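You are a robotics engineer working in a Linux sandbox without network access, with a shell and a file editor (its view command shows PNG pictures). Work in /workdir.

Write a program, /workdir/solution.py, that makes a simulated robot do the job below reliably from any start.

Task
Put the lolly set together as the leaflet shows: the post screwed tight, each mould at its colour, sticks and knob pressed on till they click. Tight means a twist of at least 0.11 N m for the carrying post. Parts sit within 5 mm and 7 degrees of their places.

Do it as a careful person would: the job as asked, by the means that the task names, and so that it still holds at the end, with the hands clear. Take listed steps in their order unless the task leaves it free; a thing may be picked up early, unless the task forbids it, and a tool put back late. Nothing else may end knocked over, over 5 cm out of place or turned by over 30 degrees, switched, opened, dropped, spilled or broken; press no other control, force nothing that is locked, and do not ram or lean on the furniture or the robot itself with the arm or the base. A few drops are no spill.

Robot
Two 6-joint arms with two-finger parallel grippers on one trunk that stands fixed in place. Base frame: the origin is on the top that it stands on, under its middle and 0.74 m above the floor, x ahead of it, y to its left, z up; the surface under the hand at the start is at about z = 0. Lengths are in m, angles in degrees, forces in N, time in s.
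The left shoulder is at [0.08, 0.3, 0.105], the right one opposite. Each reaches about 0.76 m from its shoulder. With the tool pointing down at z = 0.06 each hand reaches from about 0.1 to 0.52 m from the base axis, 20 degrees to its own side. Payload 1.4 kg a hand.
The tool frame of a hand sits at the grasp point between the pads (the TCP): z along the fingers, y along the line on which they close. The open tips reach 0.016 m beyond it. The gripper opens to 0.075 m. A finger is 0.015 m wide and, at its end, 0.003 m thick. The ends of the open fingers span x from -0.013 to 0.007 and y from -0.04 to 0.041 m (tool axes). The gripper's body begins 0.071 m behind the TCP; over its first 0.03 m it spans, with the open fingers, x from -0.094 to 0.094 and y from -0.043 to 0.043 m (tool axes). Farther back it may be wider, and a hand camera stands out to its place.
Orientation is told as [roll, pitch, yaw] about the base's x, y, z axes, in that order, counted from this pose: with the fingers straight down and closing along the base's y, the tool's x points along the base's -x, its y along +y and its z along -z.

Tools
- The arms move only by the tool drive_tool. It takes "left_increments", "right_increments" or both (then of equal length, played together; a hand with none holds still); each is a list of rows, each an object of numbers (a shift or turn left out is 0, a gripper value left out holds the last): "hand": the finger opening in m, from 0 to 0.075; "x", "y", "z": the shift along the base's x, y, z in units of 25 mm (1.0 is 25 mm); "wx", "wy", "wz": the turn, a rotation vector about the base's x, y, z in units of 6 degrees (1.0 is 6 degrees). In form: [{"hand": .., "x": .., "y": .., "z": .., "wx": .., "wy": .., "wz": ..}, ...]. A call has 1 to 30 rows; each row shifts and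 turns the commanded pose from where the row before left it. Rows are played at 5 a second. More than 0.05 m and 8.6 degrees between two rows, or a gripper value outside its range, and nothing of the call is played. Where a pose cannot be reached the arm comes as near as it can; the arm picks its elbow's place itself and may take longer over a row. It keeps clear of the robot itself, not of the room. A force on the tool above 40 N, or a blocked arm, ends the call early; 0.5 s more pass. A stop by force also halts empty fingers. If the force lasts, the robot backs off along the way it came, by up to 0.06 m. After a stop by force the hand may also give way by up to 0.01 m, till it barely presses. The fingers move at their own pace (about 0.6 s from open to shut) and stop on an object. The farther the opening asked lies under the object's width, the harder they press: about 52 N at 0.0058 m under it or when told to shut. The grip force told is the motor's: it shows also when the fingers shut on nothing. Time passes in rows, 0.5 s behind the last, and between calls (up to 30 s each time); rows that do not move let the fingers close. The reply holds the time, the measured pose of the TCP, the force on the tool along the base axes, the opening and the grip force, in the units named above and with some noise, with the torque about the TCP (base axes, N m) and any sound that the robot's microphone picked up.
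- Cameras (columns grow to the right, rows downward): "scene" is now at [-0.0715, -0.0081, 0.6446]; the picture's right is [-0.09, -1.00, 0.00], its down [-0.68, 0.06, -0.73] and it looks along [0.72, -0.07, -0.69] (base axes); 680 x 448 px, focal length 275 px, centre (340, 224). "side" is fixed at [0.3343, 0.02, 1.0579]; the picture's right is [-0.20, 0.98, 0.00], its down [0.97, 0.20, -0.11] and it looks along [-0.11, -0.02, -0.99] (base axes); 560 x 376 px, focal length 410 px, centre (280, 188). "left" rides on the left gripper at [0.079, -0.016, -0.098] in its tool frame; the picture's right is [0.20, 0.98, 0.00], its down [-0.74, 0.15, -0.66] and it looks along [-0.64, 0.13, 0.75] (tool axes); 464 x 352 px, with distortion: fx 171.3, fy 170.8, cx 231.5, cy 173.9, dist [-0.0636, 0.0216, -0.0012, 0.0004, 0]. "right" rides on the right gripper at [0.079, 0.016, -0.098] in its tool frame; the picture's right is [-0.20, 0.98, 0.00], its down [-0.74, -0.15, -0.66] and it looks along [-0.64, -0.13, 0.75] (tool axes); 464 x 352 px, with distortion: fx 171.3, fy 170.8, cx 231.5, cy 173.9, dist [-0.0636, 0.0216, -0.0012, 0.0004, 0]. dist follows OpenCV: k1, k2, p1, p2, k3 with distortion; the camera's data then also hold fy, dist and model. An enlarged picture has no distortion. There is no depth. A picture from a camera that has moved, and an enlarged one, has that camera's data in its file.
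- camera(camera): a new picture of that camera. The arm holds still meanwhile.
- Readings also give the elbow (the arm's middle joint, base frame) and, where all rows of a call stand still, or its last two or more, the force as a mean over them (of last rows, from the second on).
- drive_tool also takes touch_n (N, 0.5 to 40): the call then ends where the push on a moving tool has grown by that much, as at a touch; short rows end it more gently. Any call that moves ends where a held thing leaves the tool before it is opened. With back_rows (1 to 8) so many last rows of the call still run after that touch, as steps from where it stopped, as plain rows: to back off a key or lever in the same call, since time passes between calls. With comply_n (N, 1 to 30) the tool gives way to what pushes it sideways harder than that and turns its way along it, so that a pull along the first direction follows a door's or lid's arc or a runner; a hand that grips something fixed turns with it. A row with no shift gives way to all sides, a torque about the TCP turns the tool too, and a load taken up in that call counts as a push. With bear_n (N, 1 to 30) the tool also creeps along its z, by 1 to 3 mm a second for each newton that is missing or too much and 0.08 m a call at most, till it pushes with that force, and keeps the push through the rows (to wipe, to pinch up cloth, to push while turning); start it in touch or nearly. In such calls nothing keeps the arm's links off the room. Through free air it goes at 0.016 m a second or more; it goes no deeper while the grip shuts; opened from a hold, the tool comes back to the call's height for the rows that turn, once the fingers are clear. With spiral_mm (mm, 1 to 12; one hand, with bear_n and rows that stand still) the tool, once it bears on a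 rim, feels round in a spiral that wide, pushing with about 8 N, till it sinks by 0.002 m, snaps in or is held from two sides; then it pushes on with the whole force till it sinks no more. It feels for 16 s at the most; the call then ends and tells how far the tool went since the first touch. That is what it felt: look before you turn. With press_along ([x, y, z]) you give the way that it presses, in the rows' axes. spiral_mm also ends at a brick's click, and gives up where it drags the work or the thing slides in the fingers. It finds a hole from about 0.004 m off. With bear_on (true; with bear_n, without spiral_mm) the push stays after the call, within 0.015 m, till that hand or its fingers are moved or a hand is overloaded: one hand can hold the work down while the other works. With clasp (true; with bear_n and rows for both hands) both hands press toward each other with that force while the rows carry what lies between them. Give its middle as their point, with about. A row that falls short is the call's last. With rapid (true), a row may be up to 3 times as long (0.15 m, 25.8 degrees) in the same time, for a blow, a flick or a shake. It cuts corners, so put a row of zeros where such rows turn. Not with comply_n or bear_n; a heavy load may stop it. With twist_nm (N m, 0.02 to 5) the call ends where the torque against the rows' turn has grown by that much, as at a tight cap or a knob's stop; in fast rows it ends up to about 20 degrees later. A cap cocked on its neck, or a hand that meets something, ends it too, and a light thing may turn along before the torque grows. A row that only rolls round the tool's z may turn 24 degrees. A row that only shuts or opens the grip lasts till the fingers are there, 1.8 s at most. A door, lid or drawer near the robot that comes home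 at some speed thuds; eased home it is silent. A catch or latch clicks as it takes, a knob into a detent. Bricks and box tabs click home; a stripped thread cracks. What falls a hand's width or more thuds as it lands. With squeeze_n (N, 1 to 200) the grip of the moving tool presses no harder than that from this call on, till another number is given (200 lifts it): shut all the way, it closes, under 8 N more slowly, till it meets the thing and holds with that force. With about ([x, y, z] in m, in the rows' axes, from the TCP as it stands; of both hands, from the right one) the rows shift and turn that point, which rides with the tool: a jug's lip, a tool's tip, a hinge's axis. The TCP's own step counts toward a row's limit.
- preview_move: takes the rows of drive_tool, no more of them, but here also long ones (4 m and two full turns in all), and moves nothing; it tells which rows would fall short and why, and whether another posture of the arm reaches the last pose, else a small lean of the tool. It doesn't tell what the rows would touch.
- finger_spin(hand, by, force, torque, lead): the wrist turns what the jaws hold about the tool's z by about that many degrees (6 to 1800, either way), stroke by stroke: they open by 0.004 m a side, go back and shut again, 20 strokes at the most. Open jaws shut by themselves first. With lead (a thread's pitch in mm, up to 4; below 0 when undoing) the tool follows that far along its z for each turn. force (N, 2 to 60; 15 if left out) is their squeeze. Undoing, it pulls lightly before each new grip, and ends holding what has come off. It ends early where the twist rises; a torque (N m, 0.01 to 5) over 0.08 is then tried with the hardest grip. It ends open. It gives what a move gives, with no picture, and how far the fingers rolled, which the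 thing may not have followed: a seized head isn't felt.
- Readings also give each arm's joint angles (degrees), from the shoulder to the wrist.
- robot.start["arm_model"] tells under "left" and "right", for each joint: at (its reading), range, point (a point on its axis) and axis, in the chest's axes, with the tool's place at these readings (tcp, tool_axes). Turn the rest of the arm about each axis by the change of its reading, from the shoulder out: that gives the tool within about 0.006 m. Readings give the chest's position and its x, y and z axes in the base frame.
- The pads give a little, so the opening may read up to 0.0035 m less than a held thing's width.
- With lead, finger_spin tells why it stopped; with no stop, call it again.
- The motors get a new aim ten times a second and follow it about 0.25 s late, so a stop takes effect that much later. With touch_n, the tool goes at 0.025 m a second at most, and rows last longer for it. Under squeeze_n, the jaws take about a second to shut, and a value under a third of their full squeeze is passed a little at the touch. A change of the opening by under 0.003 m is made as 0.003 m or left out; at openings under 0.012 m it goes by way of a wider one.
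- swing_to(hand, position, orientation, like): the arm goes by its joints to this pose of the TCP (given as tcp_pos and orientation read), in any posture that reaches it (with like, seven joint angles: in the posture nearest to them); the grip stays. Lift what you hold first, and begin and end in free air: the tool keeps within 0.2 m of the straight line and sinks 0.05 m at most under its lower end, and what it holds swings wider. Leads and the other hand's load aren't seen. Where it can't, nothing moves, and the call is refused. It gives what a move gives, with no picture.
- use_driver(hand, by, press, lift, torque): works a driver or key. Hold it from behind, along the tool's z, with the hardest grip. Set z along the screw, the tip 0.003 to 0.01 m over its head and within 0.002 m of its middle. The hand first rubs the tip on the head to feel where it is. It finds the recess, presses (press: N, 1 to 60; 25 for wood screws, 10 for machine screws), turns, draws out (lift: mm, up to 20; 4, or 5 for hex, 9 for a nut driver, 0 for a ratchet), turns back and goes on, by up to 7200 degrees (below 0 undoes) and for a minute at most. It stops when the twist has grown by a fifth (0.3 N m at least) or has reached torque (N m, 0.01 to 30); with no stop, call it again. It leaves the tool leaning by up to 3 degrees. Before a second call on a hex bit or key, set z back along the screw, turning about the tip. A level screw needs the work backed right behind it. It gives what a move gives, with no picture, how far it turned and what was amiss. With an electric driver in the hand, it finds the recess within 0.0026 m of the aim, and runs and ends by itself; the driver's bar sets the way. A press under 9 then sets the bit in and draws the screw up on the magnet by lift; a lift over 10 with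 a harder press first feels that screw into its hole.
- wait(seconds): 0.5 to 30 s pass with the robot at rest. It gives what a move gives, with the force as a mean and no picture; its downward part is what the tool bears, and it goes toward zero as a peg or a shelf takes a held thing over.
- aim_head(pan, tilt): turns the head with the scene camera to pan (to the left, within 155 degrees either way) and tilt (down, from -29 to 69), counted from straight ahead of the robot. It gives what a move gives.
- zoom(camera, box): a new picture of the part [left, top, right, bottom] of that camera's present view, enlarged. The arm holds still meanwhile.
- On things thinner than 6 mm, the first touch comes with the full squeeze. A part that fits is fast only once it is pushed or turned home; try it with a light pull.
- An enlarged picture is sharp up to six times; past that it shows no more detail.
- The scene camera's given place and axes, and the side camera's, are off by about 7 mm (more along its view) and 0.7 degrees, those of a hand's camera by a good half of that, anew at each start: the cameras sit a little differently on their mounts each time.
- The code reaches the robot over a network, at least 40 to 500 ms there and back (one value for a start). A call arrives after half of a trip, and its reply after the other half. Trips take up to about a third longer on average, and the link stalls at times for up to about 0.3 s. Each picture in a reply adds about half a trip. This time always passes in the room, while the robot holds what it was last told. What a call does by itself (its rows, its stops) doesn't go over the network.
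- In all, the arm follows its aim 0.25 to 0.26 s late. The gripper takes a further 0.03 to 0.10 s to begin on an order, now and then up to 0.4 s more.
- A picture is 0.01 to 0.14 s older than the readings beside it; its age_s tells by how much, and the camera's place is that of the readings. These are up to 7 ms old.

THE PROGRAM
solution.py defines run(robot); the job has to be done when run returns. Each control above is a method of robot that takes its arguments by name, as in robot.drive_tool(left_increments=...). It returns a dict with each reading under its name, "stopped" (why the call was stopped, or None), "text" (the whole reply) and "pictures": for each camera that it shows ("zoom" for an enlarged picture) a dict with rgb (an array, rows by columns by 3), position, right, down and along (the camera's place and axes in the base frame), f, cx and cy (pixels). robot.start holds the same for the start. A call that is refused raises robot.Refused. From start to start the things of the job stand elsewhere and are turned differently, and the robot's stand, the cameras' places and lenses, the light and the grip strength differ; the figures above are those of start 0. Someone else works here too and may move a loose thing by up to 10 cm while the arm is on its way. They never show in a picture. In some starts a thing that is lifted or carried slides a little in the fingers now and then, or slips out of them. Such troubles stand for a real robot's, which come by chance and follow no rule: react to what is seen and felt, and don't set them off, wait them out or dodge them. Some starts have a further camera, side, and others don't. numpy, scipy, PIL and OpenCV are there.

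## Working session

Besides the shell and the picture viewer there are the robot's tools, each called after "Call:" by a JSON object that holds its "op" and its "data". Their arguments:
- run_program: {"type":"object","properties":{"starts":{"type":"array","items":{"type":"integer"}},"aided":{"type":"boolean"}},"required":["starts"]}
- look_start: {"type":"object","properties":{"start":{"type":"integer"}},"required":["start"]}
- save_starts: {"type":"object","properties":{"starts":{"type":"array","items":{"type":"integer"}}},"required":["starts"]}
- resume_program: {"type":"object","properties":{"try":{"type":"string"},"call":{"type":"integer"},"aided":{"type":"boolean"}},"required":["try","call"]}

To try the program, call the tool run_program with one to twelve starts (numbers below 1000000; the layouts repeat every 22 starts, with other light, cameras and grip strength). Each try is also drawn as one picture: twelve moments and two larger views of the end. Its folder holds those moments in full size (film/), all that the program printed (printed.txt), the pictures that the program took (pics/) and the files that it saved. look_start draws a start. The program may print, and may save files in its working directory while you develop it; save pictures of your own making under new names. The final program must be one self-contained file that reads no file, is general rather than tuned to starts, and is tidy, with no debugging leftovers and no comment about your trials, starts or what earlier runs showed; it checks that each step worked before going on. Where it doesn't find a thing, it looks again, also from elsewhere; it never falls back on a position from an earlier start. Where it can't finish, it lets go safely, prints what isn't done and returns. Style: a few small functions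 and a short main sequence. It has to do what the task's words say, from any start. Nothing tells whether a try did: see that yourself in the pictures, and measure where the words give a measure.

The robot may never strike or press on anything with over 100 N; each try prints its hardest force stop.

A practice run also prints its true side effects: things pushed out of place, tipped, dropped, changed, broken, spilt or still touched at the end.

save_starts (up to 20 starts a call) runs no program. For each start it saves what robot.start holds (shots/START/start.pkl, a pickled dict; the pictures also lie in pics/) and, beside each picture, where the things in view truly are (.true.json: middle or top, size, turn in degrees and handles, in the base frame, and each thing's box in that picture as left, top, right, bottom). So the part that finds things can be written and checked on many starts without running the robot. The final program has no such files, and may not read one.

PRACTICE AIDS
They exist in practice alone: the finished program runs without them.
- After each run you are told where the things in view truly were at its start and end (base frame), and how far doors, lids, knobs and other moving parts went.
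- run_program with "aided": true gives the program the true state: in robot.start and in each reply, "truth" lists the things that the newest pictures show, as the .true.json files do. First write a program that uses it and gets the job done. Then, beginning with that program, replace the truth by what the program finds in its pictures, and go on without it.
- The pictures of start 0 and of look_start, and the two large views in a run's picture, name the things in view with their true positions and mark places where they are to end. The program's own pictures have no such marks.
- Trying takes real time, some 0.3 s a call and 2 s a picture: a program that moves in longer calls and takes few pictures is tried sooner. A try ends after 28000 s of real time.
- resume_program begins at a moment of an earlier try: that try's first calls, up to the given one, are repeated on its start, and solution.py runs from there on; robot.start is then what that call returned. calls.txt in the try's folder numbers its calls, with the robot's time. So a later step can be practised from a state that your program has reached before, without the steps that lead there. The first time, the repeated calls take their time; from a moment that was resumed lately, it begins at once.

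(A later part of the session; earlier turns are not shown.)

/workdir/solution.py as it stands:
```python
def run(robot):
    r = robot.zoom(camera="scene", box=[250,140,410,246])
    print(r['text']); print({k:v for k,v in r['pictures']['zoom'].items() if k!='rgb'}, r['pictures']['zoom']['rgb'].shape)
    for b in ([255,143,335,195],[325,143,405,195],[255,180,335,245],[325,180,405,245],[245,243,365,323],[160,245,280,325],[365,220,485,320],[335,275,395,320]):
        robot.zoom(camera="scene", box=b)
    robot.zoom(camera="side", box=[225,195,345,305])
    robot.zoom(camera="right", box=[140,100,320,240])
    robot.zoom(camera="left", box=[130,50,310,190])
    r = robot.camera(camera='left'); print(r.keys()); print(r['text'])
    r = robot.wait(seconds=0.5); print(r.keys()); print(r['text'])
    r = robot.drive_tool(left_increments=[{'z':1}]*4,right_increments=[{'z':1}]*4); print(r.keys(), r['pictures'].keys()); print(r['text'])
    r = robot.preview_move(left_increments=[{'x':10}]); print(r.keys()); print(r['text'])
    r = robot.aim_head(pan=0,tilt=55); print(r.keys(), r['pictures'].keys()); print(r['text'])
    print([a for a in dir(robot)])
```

Call:
{"op": "run_program", "data": {"starts": [0]}}

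```text
start 0: the program ran to its end; ended at 5 s after 17 calls; force stops 0; side effects: none; picture: runs/003_start0/film.png
truly, at the start (base frame, m): lolly stand middle [0.37, 0.03, 0.023], turned 174.0 degrees; red lolly mould middle [0.395, 0.245, 0.049], turned -90.0 degrees; orange lolly mould middle [0.315, 0.17, 0.049], turned -90.0 degrees; yellow lolly mould middle [0.394, 0.319, 0.049], turned -90.0 degrees; green lolly mould middle [0.315, 0.244, 0.049], turned -90.0 degrees; blue lolly mould middle [0.395, 0.171, 0.049], turned -90.0 degrees; purple lolly mould middle [0.314, 0.318, 0.049], turned -90.0 degrees; carrying post middle [0.435, -0.34, 0.072], turned -95.0 degrees; ball knob middle [0.442, -0.25, 0.056], turned -94.0 degrees; red lolly stick middle [0.271, -0.357, 0.056], turned -94.0 degrees; orange lolly stick middle [0.351, -0.363, 0.056], turned -94.0 degrees; yellow lolly stick middle [0.295, -0.126, 0.02], turned 118.0 degrees; green lolly stick middle [0.356, -0.289, 0.056], turned -94.0 degrees; blue lolly stick middle [0.276, -0.283, 0.056], turned -94.0 degrees; purple lolly stick middle [0.362, -0.215, 0.056], turned -94.0 degrees; tall drainer middle [0.361, -0.289, 0.032], turned -94.0 degrees
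truly, at the end (base frame, m): lolly stand middle [0.37, 0.03, 0.023], turned 174.0 degrees; red lolly mould middle [0.395, 0.245, 0.049], turned -90.0 degrees; orange lolly mould middle [0.315, 0.17, 0.049], turned -90.0 degrees; yellow lolly mould middle [0.394, 0.319, 0.049], turned -90.0 degrees; green lolly mould middle [0.315, 0.244, 0.049], turned -90.0 degrees; blue lolly mould middle [0.395, 0.171, 0.049], turned -90.0 degrees; purple lolly mould middle [0.314, 0.318, 0.049], turned -90.0 degrees; carrying post middle [0.435, -0.34, 0.072], turned -95.0 degrees; ball knob middle [0.442, -0.25, 0.056], turned -94.0 degrees; red lolly stick middle [0.271, -0.357, 0.056], turned -94.0 degrees; orange lolly stick middle [0.351, -0.363, 0.056], turned -94.0 degrees; yellow lolly stick middle [0.295, -0.126, 0.02], turned 118.0 degrees; green lolly stick middle [0.356, -0.289, 0.056], turned -94.0 degrees; blue lolly stick middle [0.276, -0.283, 0.056], turned -94.0 degrees; purple lolly stick middle [0.362, -0.215, 0.056], turned -94.0 degrees; tall drainer middle [0.361, -0.289, 0.032], turned -94.0 degrees
_tcp_pos: [0.3963, -0.2946, 0.1527]
right_orientation: [0.5, 0.0, 0.1]
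right_wrist_force: [-4.1, -0.3, -2.2]
right_moment: [0.01, -0.04, -0.02]
right_width: 0.0749
right_grasp_force: 0.1
right_joint angles: [0.6, 25.3, 0.0, 67.3, 87.4, 89.5, 0.5]
right_elbow: [0.1929, -0.2981, 0.344]
right hand out of reach, approached as far as the arm can: row 2 (row 2: joint 4 at its end (1 is at the shoulder); short by 0.025 m and 0.0 degrees)
left joints allow a turn about the tool's z of: [120.0, -120.0]
right joints allow a turn about the tool's z of: [120.0, -120.0]
chest position: [0.0, 0.0, 0.1049]
chest axes: [[1.0, 0.0, 0.0], [0.0, 1.0, 0.0], [0.0, 0.0, 1.0]]
head pan, tilt: [-5.3, 43.3]
dict_keys(['stopped', 'text', 'left hand would fall short', 'pictures'])
left hand would fall short: row 1 (row 1: joint 4 at its end (1 is at the shoulder); short by 0.245 m and 0.0 degrees; no clear posture reaches the last pose from here)
dict_keys(['stopped', 'text', 'time', 'left_tcp_pos', 'left_orientation', 'left_wrist_force', 'left_moment', 'left_width', 'left_grasp_force', 'left_joint angles', 'left_elbow', 'right_tcp_pos', 'right_orientation', 'right_wrist_force', 'right_moment', 'right_width', 'right_grasp_force', 'right_joint angles', 'right_elbow', 'chest position', 'chest axes', 'head pan, tilt', 'pictures']) dict_keys([])
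time: 4.9
left_tcp_pos: [0.4023, 0.2964, 0.1544]
left_orientation: [-0.1, -2.1, 0.2]
left_wrist_force: [-3.2, 0.2, -2.2]
left_moment: [0.02, -0.11, -0.03]
left_width: 0.0749
left_grasp_force: 0.0
left_joint angles: [0.5, 24.8, 0.0, 67.2, 85.9, 89.9, 0.6]
left_elbow: [0.191, 0.2992, 0.345]
right_tcp_pos: [0.3965, -0.295, 0.1526]
right_orientation: [0.5, -0.1, 0.0]
right_wrist_force: [-2.8, -0.3, -1.5]
right_moment: [0.02, 0.01, 0.01]
right_width: 0.0749
right_grasp_force: 0.0
right_joint angles: [0.6, 25.3, 0.0, 67.2, 87.4, 89.5, 0.5]
right_elbow: [0.1931, -0.2991, 0.3441]
chest position: [0.0, 0.0, 0.1049]
chest axes: [[1.0, 0.0, 0.0], [0.0, 1.0, 0.0], [0.0, 0.0, 1.0]]
head pan, tilt: [0.0, 54.9]
['Refused', '__class__', '__delattr__', '__dict__', '__dir__', '__doc__', '__eq__', '__firstlineno__', '__format__', '__ge__', '__getattr__', '__getattribute__', '__getstate__', '__gt__', '__hash__', '__init__', '__init_subclass__', '__le__', '__lt__', '__module__', '__ne__', '__new__', '__reduce__', '__reduce_ex__', '__repr__', '__setattr__', '__sizeof__', '__static_attributes__', '__str__', '__subclasshook__', '__weakref__', '_answer', '_n', 'start']
```

```bash
cd /workdir; ls runs/003_start0 runs/003_start0/*/; cat runs/003_start0/calls.txt; head -30 runs/003_start0/printed.txt; grep -n "dict_keys" runs/003_start0/printed.txt | cut -c1-100,480-
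```

```text
runs/003_start0:
calls.txt
film
film.png
pics
printed.txt
solution.py

runs/003_start0/film/:
00_0s.png
01_0s.png
02_0s.png
03_0s.png
04_0s.png
05_0s.png
06_5s.png
07_5s.png
08_5s.png
09_5s.png
10_5s.png
11_5s.png

runs/003_start0/pics/:
000_left.json
000_left.png
000_right.json
000_right.png
000_scene.json
000_scene.png
000_side.json
000_side.png
001_zoom.json
001_zoom.png
002_zoom.json
002_zoom.png
003_zoom.json
003_zoom.png
004_zoom.json
004_zoom.png
005_zoom.json
005_zoom.png
006_zoom.json
006_zoom.png
007_zoom.json
007_zoom.png
008_zoom.json
008_zoom.png
009_zoom.json
009_zoom.png
010_zoom.json
010_zoom.png
011_zoom.json
011_zoom.png
012_zoom.json
012_zoom.png
013_left.json
013_left.png
1 0.1 s zoom
2 0.2 s zoom
3 0.3 s zoom
4 0.4 s zoom
5 0.5 s zoom
6 0.6 s zoom
7 0.8 s zoom
8 0.9 s zoom
9 1.0 s zoom
10 1.1 s zoom
11 1.2 s zoom
12 1.5 s zoom
13 1.6 s camera
14 2.7 s wait
15 3.7 s drive_tool
16 3.7 s preview_move
17 4.9 s aim_head
4.23 times; it has an f, cx and cy of its own
{'position': array([-0.0715, -0.0081,  0.6446]), 'right': array([-0.0919, -0.9958,  0.    ]), 'down': array([-0.6831,  0.063 , -0.7276]), 'along': array([ 0.7245, -0.0669, -0.686 ]), 'f': 1163.1, 'cx': 382.3, 'cy': 355.0, 'age_s': 0.037} (448, 680, 3)
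dict_keys(['stopped', 'text', 'taken', 'pictures'])
taken
dict_keys(['stopped', 'text', 'time', 'left_tcp_pos', 'left_orientation', 'left_wrist_force', 'left_mean force', 'left_moment', 'left_width', 'left_grasp_force', 'left_joint angles', 'left_elbow', 'right_tcp_pos', 'right_orientation', 'right_wrist_force', 'right_mean force', 'right_moment', 'right_width', 'right_grasp_force', 'right_joint angles', 'right_elbow', 'chest position', 'chest axes', 'head pan, tilt', 'pictures'])
time: 2.7
left_tcp_pos: [0.3985, 0.2961, 0.115]
left_orientation: [-0.1, -0.1, 0.1]
left_wrist_force: [-0.7, -0.8, -0.2]
left_mean force: [-0.11, 0.1, 0.06]
left_moment: [0.02, -0.01, 0.0]
left_width: 0.0749
left_grasp_force: 0.1
left_joint angles: [0.5, 24.6, 0.0, 76.8, 78.5, 89.9, 0.6]
left_elbow: [0.1899, 0.2989, 0.345]
right_tcp_pos: [0.3977, -0.2947, 0.1261]
right_orientation: [0.5, 0.5, 0.1]
right_wrist_force: [0.6, 0.7, -0.5]
right_mean force: [0.03, 0.22, -0.16]
right_moment: [0.03, 0.01, -0.01]
right_width: 0.0749
right_grasp_force: 0.1
right_joint angles: [0.6, 25.2, 0.0, 73.5, 81.8, 89.5, 0.5]
right_elbow: [0.1931, -0.2989, 0.3441]
chest position: [0.0, 0.0, 0.1049]
chest axes: [[1.0, 0.0, 0.0], [0.0, 1.0, 0.0], [0.0, 0.0, 1.0]]
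head pan, tilt: [-5.3, 43.3]
dict_keys(['stopped', 'text', 'time', 'left_tcp_pos', 'left_orientation', 'left_wrist_force', 'left_moment', 'left_width', 'left_grasp_force', 'left_joint angles', 'left_elbow', 'left hand out of reach, approached as far as the arm can', 'right_tcp_pos', 'right_orientation', 'right_wrist_force', 'right_moment', 'right_width', 'right_grasp_force', 'right_joint angles', 'right_elbow', 'right hand out of reach, approached as far as the arm can', "left joints allow a turn about the tool's z of", "right joints allow a turn about the tool's z of", 'chest position', 'chest axes', 'head pan, tilt', 'pictures']) dict_keys([])
time: 3.7
left_tcp_pos: [0.402, 0.2965, 0.1542]
3:dict_keys(['stopped', 'text', 'taken', 'pictures'])
5:dict_keys(['stopped', 'text', 'time', 'left_tcp_pos', 'left_orientation', 'left_wrist_force', 'lef
28:dict_keys(['stopped', 'text', 'time', 'left_tcp_pos', 'left_orientation', 'left_wrist_force', 'leut the tool's z of", "right joints allow a turn about the tool's z of", 'chest position', 'chest axes', 'head pan, tilt', 'pictures']) dict_keys([])
53:dict_keys(['stopped', 'text', 'left hand would fall short', 'pictures'])
55:dict_keys(['stopped', 'text', 'time', 'left_tcp_pos', 'left_orientation', 'left_wrist_force', 'le
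```

```bash
cd /workdir; cat > tile.py <<'E'
import sys,cv2,numpy as np
def tile(files,out,cols=2,h=448):
    ims=[cv2.imread(f) if isinstance(f,str) else f for f in files]
    ims=[cv2.resize(i,(int(i.shape[1]*h/i.shape[0]),h),interpolation=cv2.INTER_AREA if h<i.shape[0] else cv2.INTER_CUBIC) for i in ims]
    w=max(i.shape[1] for i in ims)
    ims=[np.pad(i,((0,0),(0,w-i.shape[1]),(0,0))) for i in ims]
    while len(ims)%cols: ims.append(ims[0]*0)
    cv2.imwrite(out,np.vstack([np.hstack(ims[i:i+cols]) for i in range(0,len(ims),cols)]))
if __name__=='__main__':
    tile(sys.argv[4:],sys.argv[1],int(sys.argv[2]),int(sys.argv[3]))
E
P=runs/003_start0/pics; python3 tile.py /tmp/a.png 2 448 $P/00[2-5]_zoom.png;  python3 tile.py /tmp/b.png 2 448 $P/00[6-9]_zoom.png $P/01[0-2]_zoom.png
```

```text
(no output)
```

View /tmp/a.png

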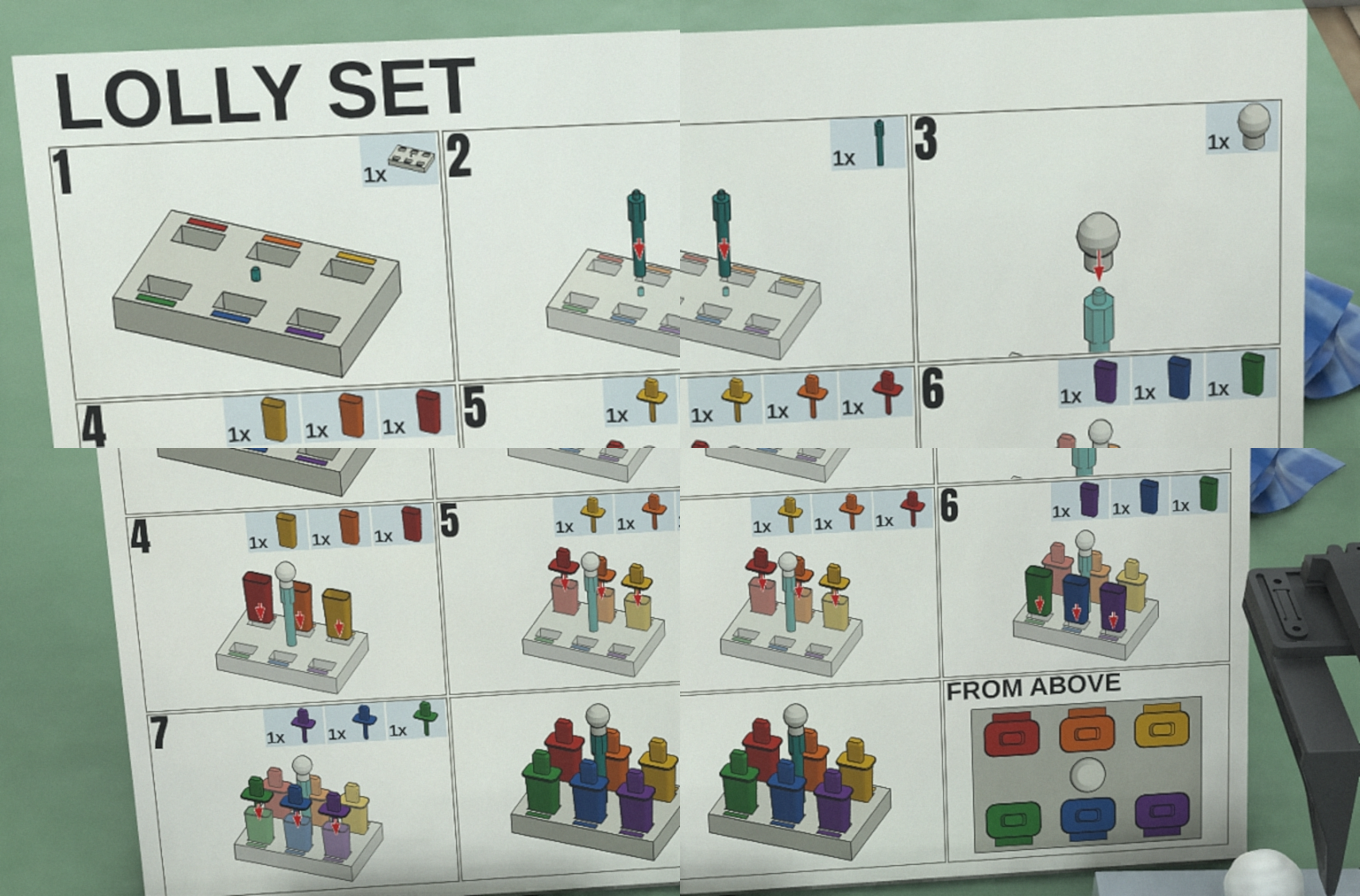

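View /tmp/b.png

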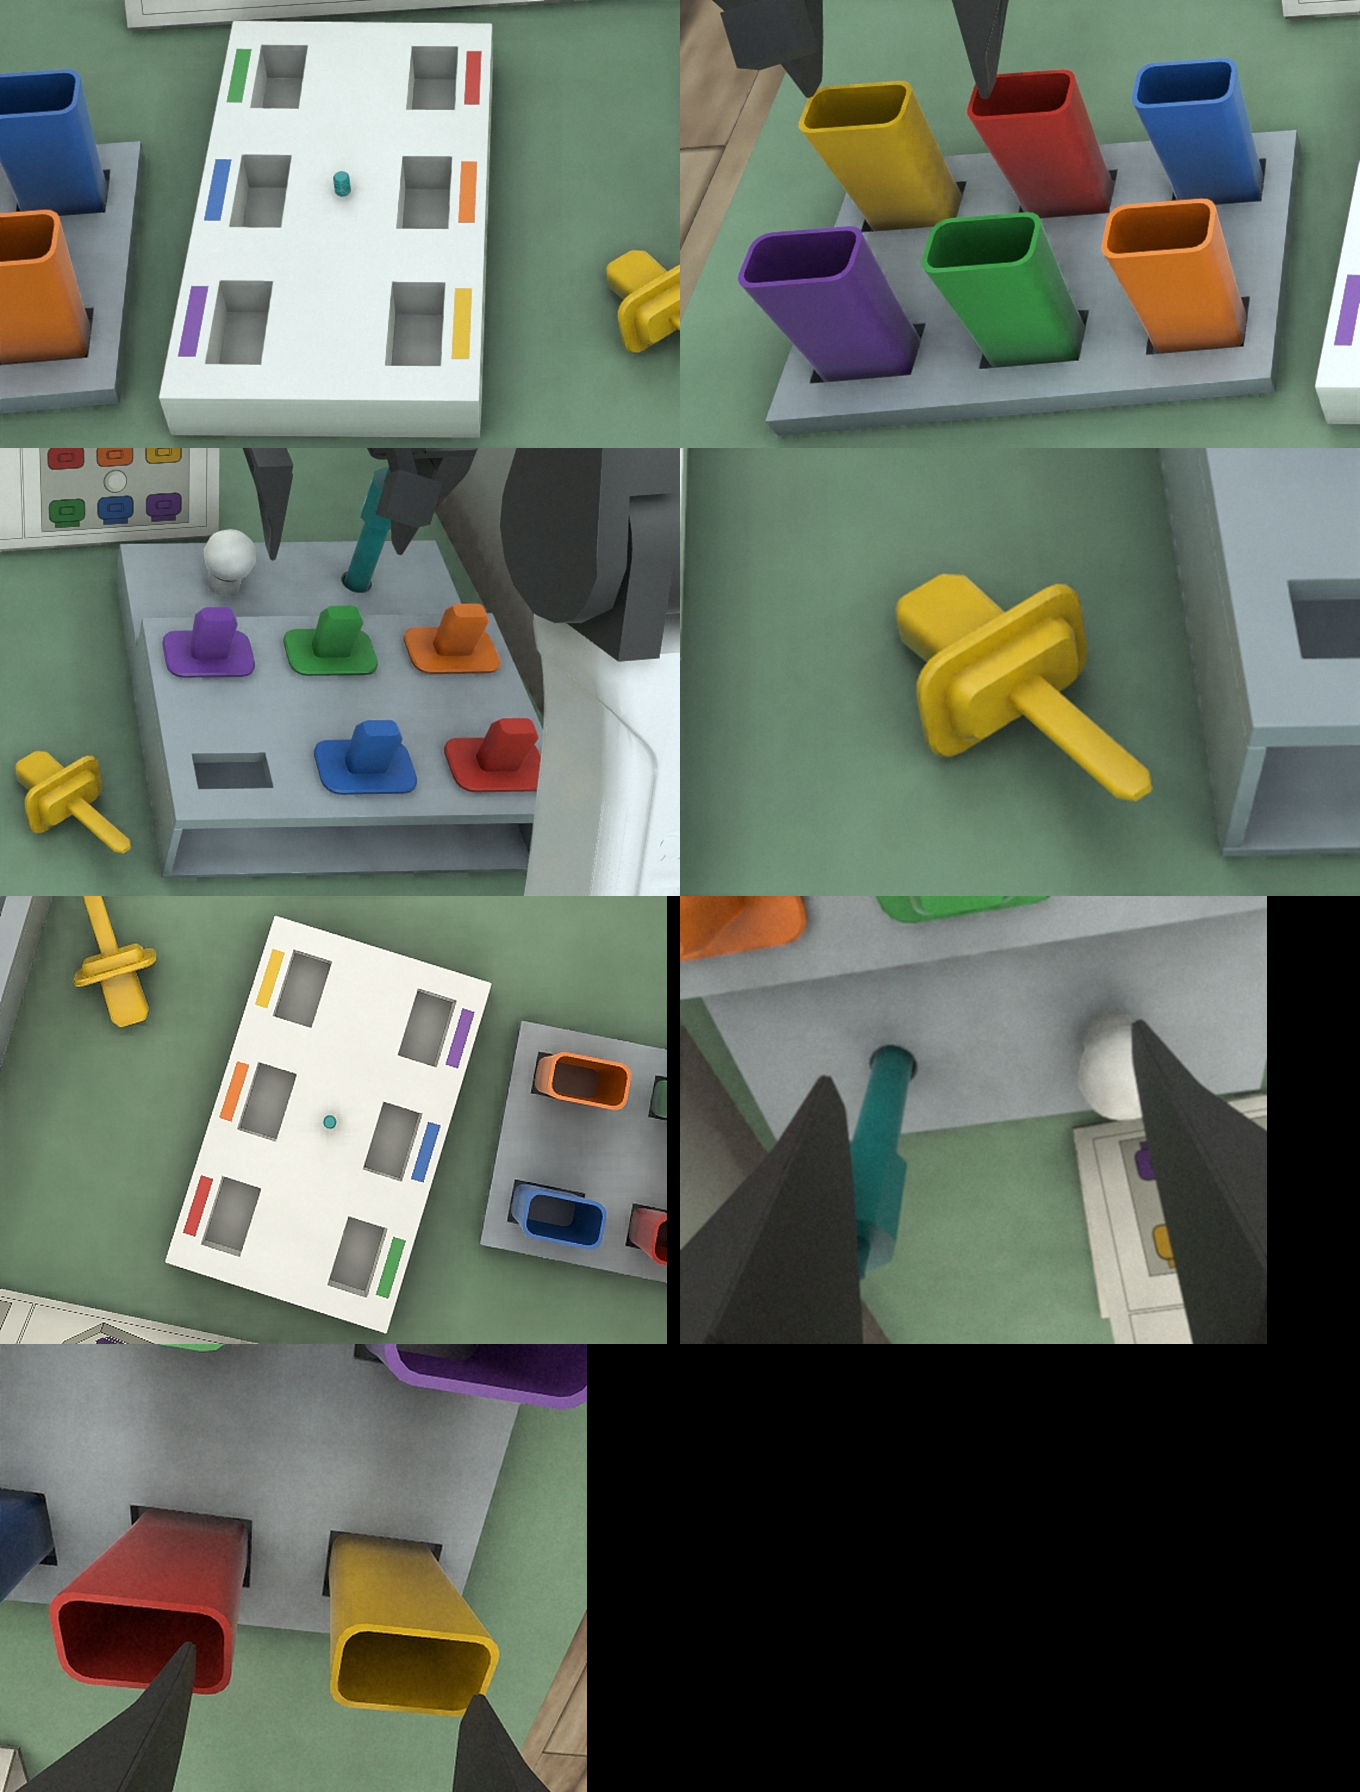

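Call:
{"op": "look_start", "data": {"start": 11}}

```text
time: 0.0
left_tcp_pos: [0.3972, 0.2952, 0.1281]
left_orientation: [-0.5, 0.3, 0.0]
left_wrist_force: [-0.6, 0.7, -0.6]
left_moment: [-0.02, 0.01, 0.02]
left_width: 0.0749
left_grasp_force: 0.1
left_joint angles: [0.5, 24.9, 0.0, 73.5, 81.9, 89.5, 0.5]
left_elbow: [0.1909, 0.299, 0.345]
right_tcp_pos: [0.3952, -0.2962, 0.1276]
right_orientation: [0.3, 0.8, -0.1]
right_wrist_force: [-0.4, 0.0, -1.2]
right_moment: [0.0, 0.01, -0.02]
right_width: 0.0749
right_grasp_force: 0.1
right_joint angles: [0.5, 25.0, 0.0, 73.6, 82.3, 89.7, 0.6]
right_elbow: [0.191, -0.2989, 0.344]
chest position: [-0.0001, 0.0002, 0.105]
chest axes: [[1.0, 0.0, 0.0], [0.0, 1.0, 0.0], [0.0, 0.0, 1.0]]
head pan, tilt: [-11.5, 47.0]
pictures: runs/004_start11/pics/000_scene.png, runs/004_start11/pics/000_right.png, runs/004_start11/pics/000_left.png, runs/004_start11/pics/000_side.png
```

View /workdir/runs/003_start0/film.png

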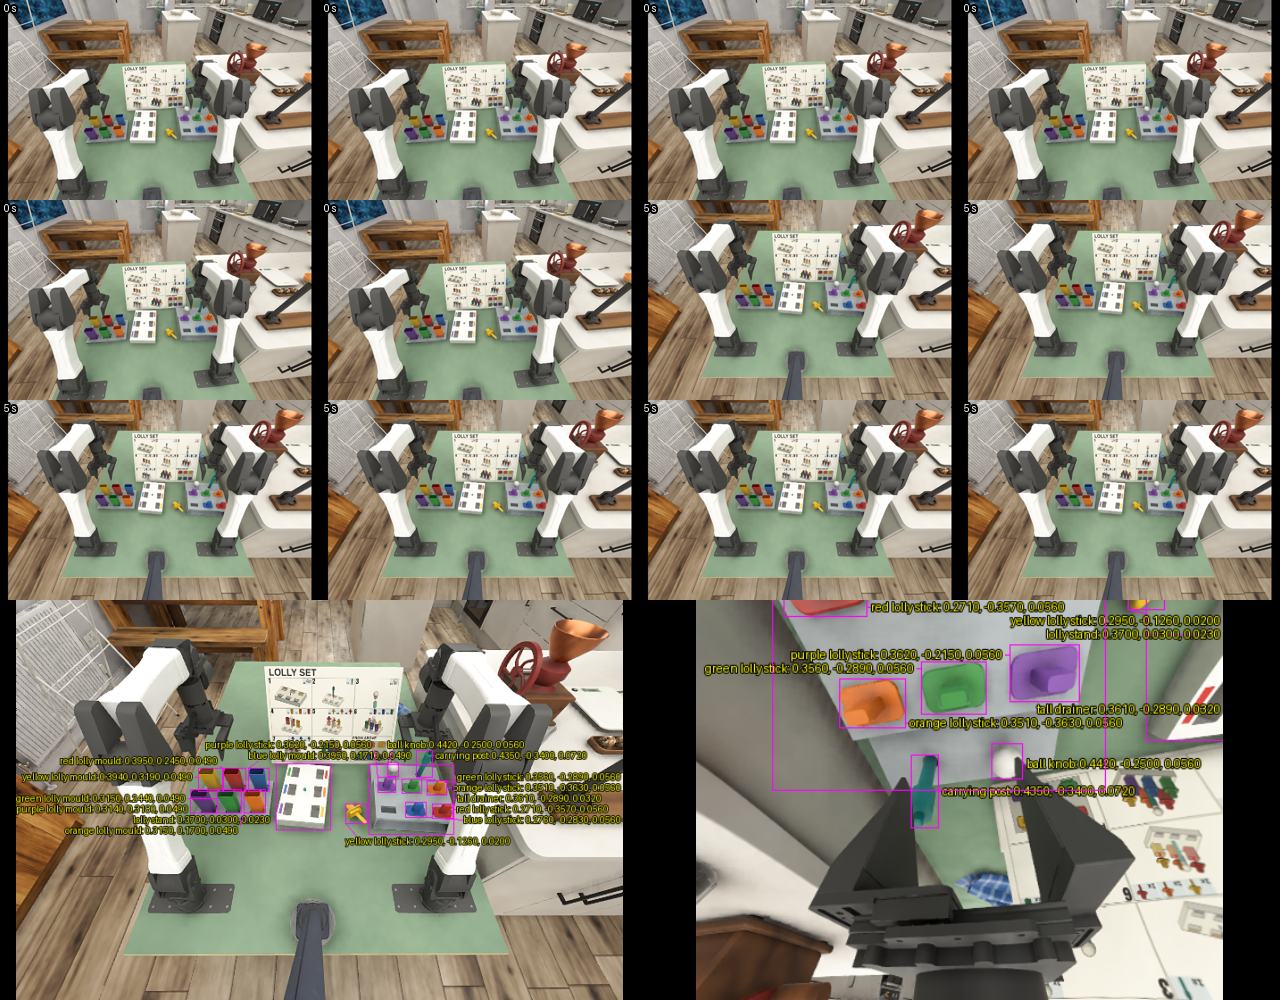

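```bash
cd /workdir; cat > lay.py <<'E'
import pickle,cv2,numpy as np,json
def load(s): return pickle.load(open(f'shots/{s}/start.pkl','rb'))
def truth(s):
    d=load(s);T={}
    for c in d['pictures']:
        for t in json.load(open(f'shots/{s}/pics/000_{c}.true.json'))['things']: T[t['name']]=t
    return T
COL=dict(red=(0,0,220),orange=(0,140,255),yellow=(0,210,230),green=(0,160,0),blue=(230,90,0),purple=(170,0,140))
if __name__=='__main__':
    ims=[]
    for s in range(22):
        T=truth(s); im=np.full((230,400,3),255,np.uint8)
        P=lambda x,y:(int(200-y*400),int(215-x*400))
        for y in(.3,-.3): cv2.circle(im,P(.06,y),18,(0,0,0),1)
        cv2.circle(im,P(0,0),20,(0,0,0),1)
        for n,t in T.items():
            c=np.array(t['centre'][:2]);a=np.radians(t['yaw']);R=np.array([[np.cos(a),-np.sin(a)],[np.sin(a),np.cos(a)]])
            sz=np.array(t['size'][:2])/2
            if t['tilt']>45: sz[1]=.047
            pts=np.array([P(*(c+R@(sz*k))) for k in [(1,1),(1,-1),(-1,-1),(-1,1)]])
            cv2.polylines(im,[pts],True,COL.get(n.split()[0],(90,90,90)),1)
            if 'stand' in n: cv2.line(im,P(*c),P(*(c+R@[0,.07])),(0,0,255),2)
        cv2.putText(im,str(s),(5,20),0,.7,(0,0,0),2);ims.append(im)
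        print(s,len(T),[(n.split()[0],t['centre'],t['yaw'],t['tilt']) for n,t in T.items() if 'mould' in n and t['centre'][2]<.047])
    from tile import tile
    tile(ims,'/tmp/a.png',4,230)
E
python3 lay.py; python3 - <<'E'
import pickle,numpy as np
from scipy.spatial.transform import Rotation as Ro
np.set_printoptions(precision=4,suppress=True)
for s in (0,4,9):
  d=pickle.load(open(f'/workdir/shots/{s}/start.pkl','rb'))
  for h in ('left','right'):
    m=d['arm_model'][h]
    # zero-ish configuration
    q=np.array([0,0,0,90,90,90,0.]);R=np.eye(3);t=np.zeros(3);out=[]
    for i in range(7):
        a=np.array(m['axis'][i]);p=np.array(m['point'][i])
        if not a.any(): continue
        a/=np.linalg.norm(a)
        out.append((R@p+t,R@a))
        r=Ro.from_rotvec(a*np.radians(q[i]-m['at'][i])).as_matrix()
        t=R@(p-r@p)+t;R=R@r
    print(s,h,[o[0] for o in out],R@np.array(m['tcp'])+t)
    if s==0: print([o[1] for o in out],R@np.array(m['tool_axes']).T)
E
```

```text
0 16 []
1 16 []
2 16 []
3 16 []
4 16 [('purple', [0.276, 0.263, 0.044], -87.0, 0)]
5 16 []
6 16 []
7 16 [('purple', [0.275, 0.37, 0.044], -52.0, 0)]
8 16 [('purple', [0.276, 0.365, 0.044], 68.0, 0)]
9 16 []
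10 16 []
11 16 [('yellow', [0.374, 0.32, 0.044], 174.0, 0), ('green', [0.224, 0.226, 0.044], -98.0, 0)]
12 16 [('orange', [0.278, 0.208, 0.044], -91.0, 0)]
13 16 []
14 16 []
15 16 []
16 16 []
17 16 []
18 16 []
19 16 []
20 16 []
21 16 []
0 left [array([ 0.06  ,  0.3   , -0.0409]), array([0.08, 0.3 , 0.  ]), array([0.08 , 0.3  , 0.264]), array([0.325, 0.3  , 0.324]), array([0.3645, 0.3   , 0.25  ]), array([0.325 , 0.3   , 0.2147])] [0.281  0.3    0.0837]
[array([ 0.,  0., -1.]), array([-0.0001,  1.    ,  0.    ]), array([-0.0001,  1.    , -0.    ]), array([-0.0001,  1.    , -0.    ]), array([ 1.    ,  0.0001, -0.    ]), array([ 0., -0.,  1.])] [[-1.     -0.0001 -0.    ]
 [-0.0001  1.      0.    ]
 [ 0.      0.     -1.    ]]
0 right [array([ 0.06  , -0.3   , -0.0409]), array([ 0.08, -0.3 ,  0.  ]), array([ 0.08  , -0.3   ,  0.2641]), array([ 0.325, -0.3  ,  0.324]), array([ 0.3645, -0.3001,  0.2501]), array([ 0.325 , -0.3001,  0.2147])] [ 0.2811 -0.3001  0.0837]
[array([0., 0., 1.]), array([-0.,  1.,  0.]), array([-0.,  1., -0.]), array([-0.,  1.,  0.]), array([-1., -0., -0.]), array([ 0.0001,  0.    , -1.    ])] [[-1.     -0.      0.0001]
 [-0.0001  1.      0.    ]
 [-0.0001  0.     -1.    ]]
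4 left [array([ 0.06  ,  0.3   , -0.0409]), array([0.08, 0.3 , 0.  ]), array([0.0799, 0.3   , 0.264 ]), array([0.325 , 0.2999, 0.324 ]), array([0.3645, 0.3   , 0.25  ]), array([0.325 , 0.3   , 0.2147])] [0.281  0.3    0.0837]
4 right [array([ 0.06  , -0.3   , -0.0409]), array([ 0.08, -0.3 ,  0.  ]), array([ 0.08  , -0.2999,  0.264 ]), array([ 0.325 , -0.3   ,  0.3241]), array([ 0.3645, -0.3   ,  0.25  ]), array([ 0.325 , -0.3   ,  0.2147])] [ 0.281  -0.3     0.0837]
9 left [array([ 0.06  ,  0.3   , -0.0409]), array([ 0.08,  0.3 , -0.  ]), array([0.0801, 0.3   , 0.264 ]), array([0.325, 0.3  , 0.324]), array([0.3645, 0.3   , 0.25  ]), array([0.325 , 0.3   , 0.2147])] [0.281  0.3001 0.0838]
9 right [array([ 0.06  , -0.3   , -0.0409]), array([ 0.08, -0.3 , -0.  ]), array([ 0.0799, -0.2999,  0.2641]), array([ 0.325 , -0.3   ,  0.3241]), array([ 0.3644, -0.3   ,  0.25  ]), array([ 0.325 , -0.3   ,  0.2148])] [ 0.281  -0.3     0.0837]
```

View /tmp/a.png

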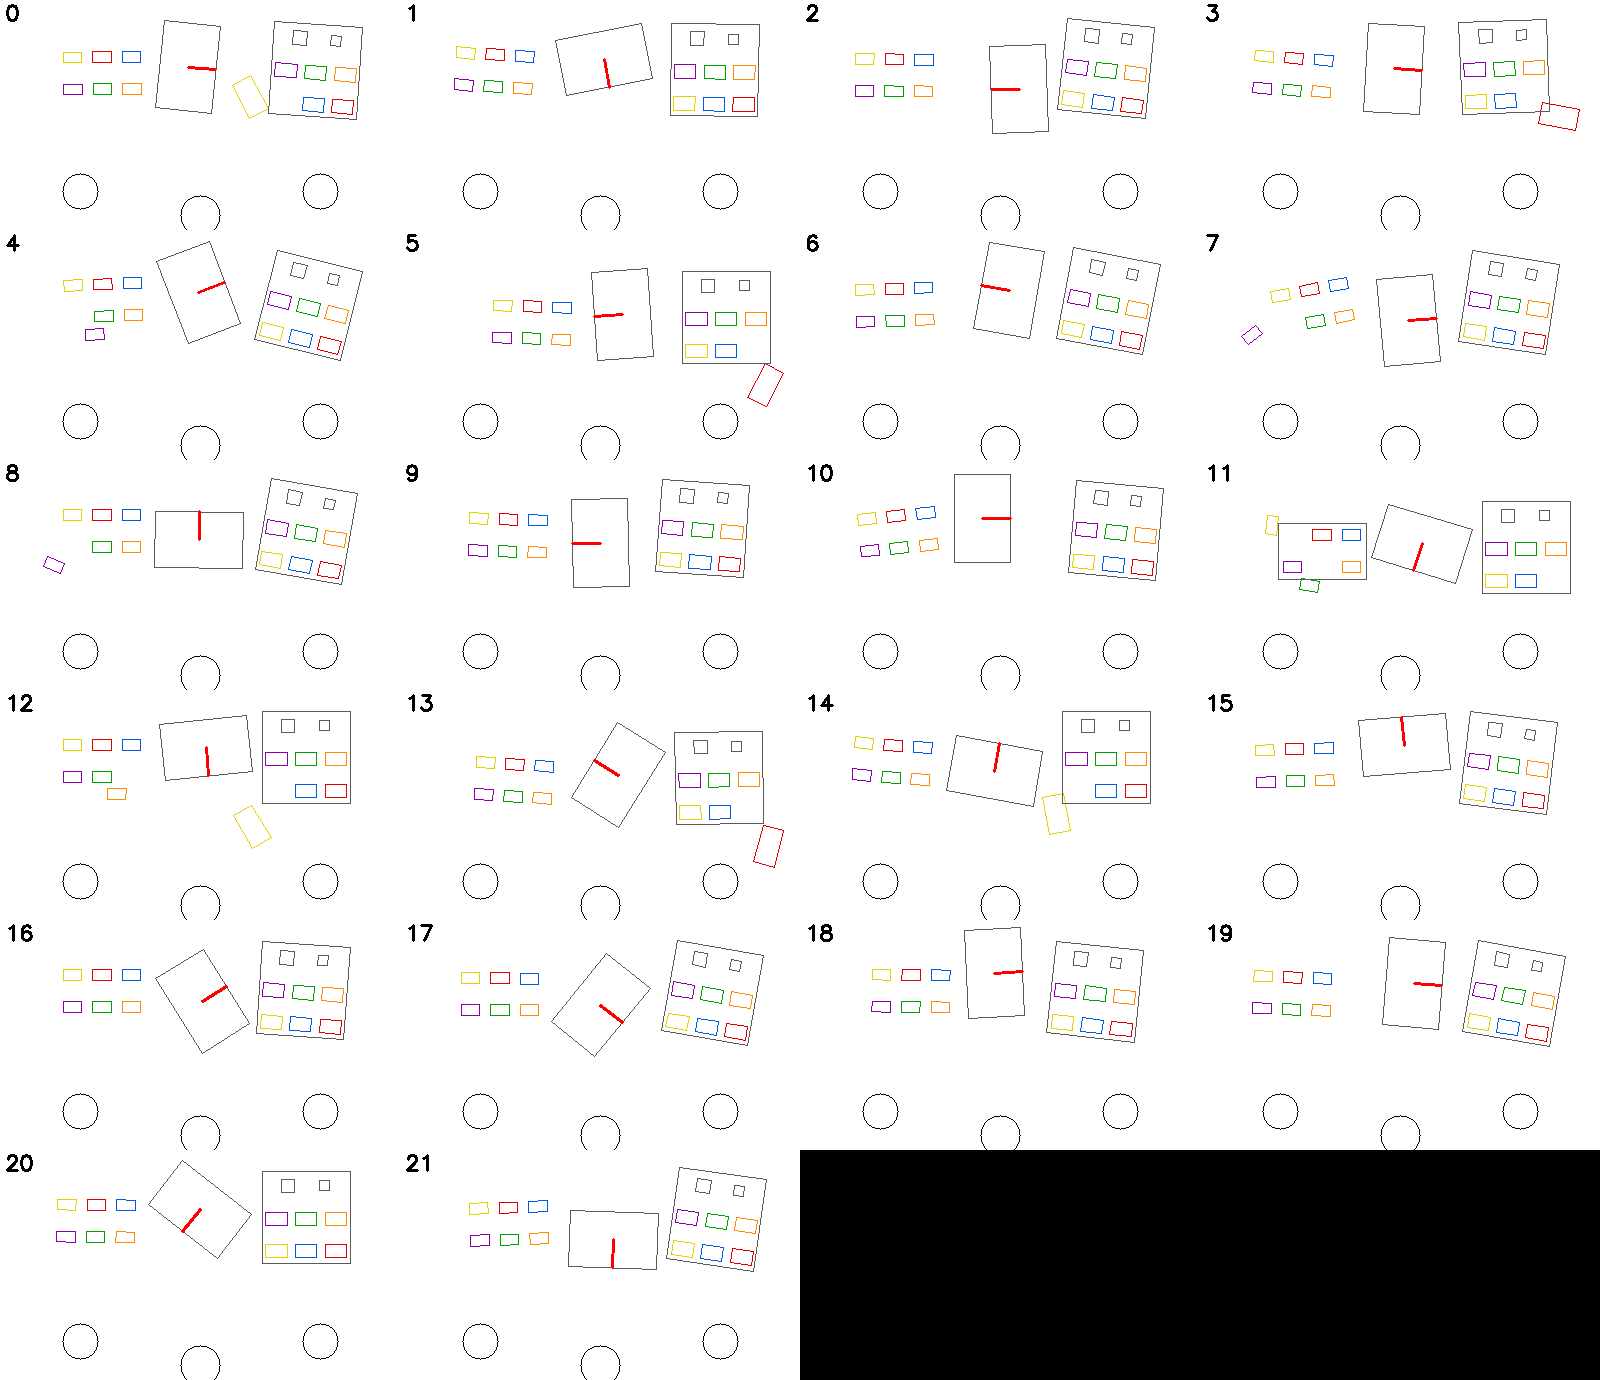

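```bash
mkdir -p /workdir/src; cd /workdir; cat > src/kin.py <<'E'
import numpy as np
from scipy.spatial.transform import Rotation

DOWN = np.diag([-1.0, 1.0, -1.0])


def unit(v):
    v = np.asarray(v, float)
    return v / np.linalg.norm(v)


def rot(vector):
    """Rotation matrix of a rotation vector in radians."""
    return cv2.Rodrigues(np.asarray(vector, float))[0]


def rotvec(matrix):
    return Rotation.from_matrix(matrix[:3, :3]).as_rotvec()


def pose(position=(0, 0, 0), rotation=None):
    t = np.eye(4)
    t[:3, 3] = position
    if rotation is not None:
        t[:3, :3] = rotation[:3, :3]
    return t


def turn(axis, degrees):
    return pose(rotation=rot(np.eye(3)["xyz".index(axis)] * np.radians(degrees)))


def inv(t):
    return pose(-t[:3, :3].T @ t[:3, 3], t[:3, :3].T)


def apply(t, points):
    return np.asarray(points, float) @ t[:3, :3].T + t[:3, 3]


def read_pose(reply, side):
    r = Rotation.from_euler("xyz", reply[side + "_orientation"], degrees=True).as_matrix()
    return pose(reply[side + "_tcp_pos"], r @ DOWN)


class Kinematics:
    """The six joints of one arm, from the model that the robot tells."""

    def __init__(self, start, side):
        m = start["arm_model"][side]
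        use = [0, 1, 3, 4, 5, 6]
        self.at = np.radians(m["at"])[use]
        self.range = np.radians(m["range"])[use]
        self.points = np.array(m["point"])[use] + start["chest position"]
        self.axes = np.array([unit(m["axis"][i]) for i in use])
        u, _, v = np.linalg.svd(np.array(m["tool_axes"]).T)
        self.tool = pose(np.array(m["tcp"]) + start["chest position"], u @ v)

    def forward(self, q):
        """The tool's pose, its Jacobian and the joints' places."""
        t, points, axes = np.eye(4), [], []
        for p, a, d in zip(self.points, self.axes, q - self.at):
            points.append(apply(t, p))
            axes.append(t[:3, :3] @ a)
            r = rot(a * d)
            t = t @ pose(p - r @ p, r)
        t, points, axes = t @ self.tool, np.array(points), np.array(axes)
        return t, np.vstack([np.cross(axes, t[:3, 3] - points).T, axes.T]), points

    def inverse(self, goal, q=None):
        if q is None:
            q = self.at.copy()
            d = goal[:3, 3] - self.points[0]
            q[0] = np.arctan2(d[1], d[0]) * self.axes[0][2]
        for _ in range(40):
            t, jac, _ = self.forward(q)
            e = np.r_[goal[:3, 3] - t[:3, 3], rotvec(goal[:3, :3] @ t[:3, :3].T)]
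            if np.abs(e).max() < 2e-4:
                return q
            step = jac.T @ np.linalg.solve(jac @ jac.T + 1e-4 * np.eye(6), e)
            q = q + step / max(1, np.abs(step).max() / 0.5)
        return None

    def margin(self, q):
        if q is None: return -99
        q = (q + np.pi) % (2*np.pi) - np.pi
        return np.degrees(np.minimum(q - self.range[:, 0], self.range[:, 1] - q).min())
E
sed -i '1i import cv2' src/kin.py
cat > /tmp/t.py <<'E'
import sys;sys.path[:0]=['/workdir/src','/workdir']
from kin import *; from lay import load
K=Kinematics(load(0),'right')
print('max z by radius (rows) and outward tilt (cols), roll 0 / roll 90')
for r in np.arange(.12,.56,.04):
  out=[]
  for yaw in (0,90):
    o=[]
    for tilt in (-20,-10,0,10,20,30,45):
        zs=[z for z in np.arange(0,.45,.005) if K.margin(K.inverse(pose((.06+r,-.3,z))@turn('y',-tilt)@turn('z',yaw)@pose(rotation=DOWN)))>0]
        o.append(f'{max(zs)*1000:4.0f}' if zs else '   -')
    out.append(' '.join(o))
  print(f'{r:.2f}',' | '.join(out))
E
time python3 /tmp/t.py
cat > src/exp1.py <<'E'
def run(robot):
    np.set_printoptions(precision=4,suppress=True,linewidth=200)
    last={'r':robot.start}
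    cmd={s:read_pose(robot.start,s) for s in('left','right')}
    def go(side,T,n=None,hand=None,still=0,**kw):
        c=cmd[side];d=T[:3,3]-c[:3,3];w=np.degrees(rotvec(T[:3,:3]@c[:3,:3].T))
        n=n or int(max(1,np.ceil(np.linalg.norm(d)/.025),np.ceil(np.linalg.norm(w)/6)))
        row=dict(zip(('x','y','z','wx','wy','wz'),map(float,np.r_[d/.025,w/6]/n)))
        if hand is not None: row['hand']=hand
        r=robot.drive_tool(**{side+'_increments':[row]*n+[{'x':0}]*still},**kw);cmd[side]=T
        m=read_pose(r,side)
        print(r['time'],'cmd',T[:3,3]*1000,'err',((m[:3,3]-T[:3,3])*1000).round(1),np.degrees(rotvec(m[:3,:3]@T[:3,:3].T)).round(1),'F',r[side+'_wrist_force'],r[side+'_joint angles'],r['stopped'],[v for k,v in r.items() if 'reach' in k])
        return r
    def zoom(p,size):
        c=robot.camera(camera='scene')['pictures']['scene']
        v=np.array(p)-c['position'];z=v@c['along'];u=c['cx']+c['f']*(v@c['right'])/z;w=c['cy']+c['f']*(v@c['down'])/z;h=c['f']*size/z/2
        robot.zoom(camera='scene',box=[int(u-h*1.5),int(w-h),int(u+h*1.5),int(w+h)])
    D=pose(rotation=DOWN)
    robot.aim_head(pan=0,tilt=58)
    go('right',pose((.36,-.28,.15))@D)
    go('right',pose((.25,-.2,.16))@D)
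    T=pose((.2,-.05,.12))@turn('z',60)@D
    go('right',T)
    for ax in range(3):
        for k in [1]*6+[-1]*8:
            T=pose(np.eye(3)[ax]*k*.001)@T;go('right',T)
    for k in [1]*5+[-1]*6:
        T=T@turn('x',k*.5);go('right',T)
    for k in [1]*5+[-1]*6:
        T=T@turn('y',k*.5);go('right',T)
    for k in [1]*5+[-1]*6:
        T=T@turn('z',k*.5);go('right',T)
    for yaw,tilt,roll in((90,80,0),(90,80,90),(90,80,-90),(90,0,0)):
        T=pose((.2,.1,.2) if tilt else (.2,-.05,.1))@turn('z',yaw)@turn('y',-tilt)@turn('z',roll)@D
        r=go('right',T,hand=.03)
        m=read_pose(r,'right');print(m.tolist())
        zoom(apply(m,(0,0,-.07)),.22)
    robot.zoom(camera='right',box=[130,100,330,280])
E
cat src/kin.py src/exp1.py > solution.py
```

```text
max z by radius (rows) and outward tilt (cols), roll 0 / roll 90
0.12  120  135  155  180  210  240  310 |  100  120  140  160  180  195  115
0.16  120  145  170  200  230  270  340 |  105  130  155  185  220  255  305
0.20  115  145  175  210  245  290  360 |  105  135  170  205  245  290  365
0.24  100  140  175  215  255  300  370 |  100  140  175  215  260  310  385
0.28   85  130  170  215  260  305  375 |   85  135  175  220  270  320  400
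0.32   55  110  160  205  255  305  375 |   70  120  170  220  270  325  405
0.36   10   80  140  195  245  295  370 |   40  100  160  215  270  325  405
0.40    -   35  110  170  225  280  355 |    -   75  140  200  260  315  395
0.44    -    -   65  140  200  260  335 |    -   30  110  180  240  300  380
0.48    -    -    -   85  160  225  305 |    -    -   65  145  215  275  360
0.52    -    -    -    -  100  175  270 |    -    -    -   95  175  240  330
0.56    -    -    -    -    -  110  225 |    -    -    -    -  110  190  290
real	1m11.615s
user	1m10.923s
sys	0m0.093s
```

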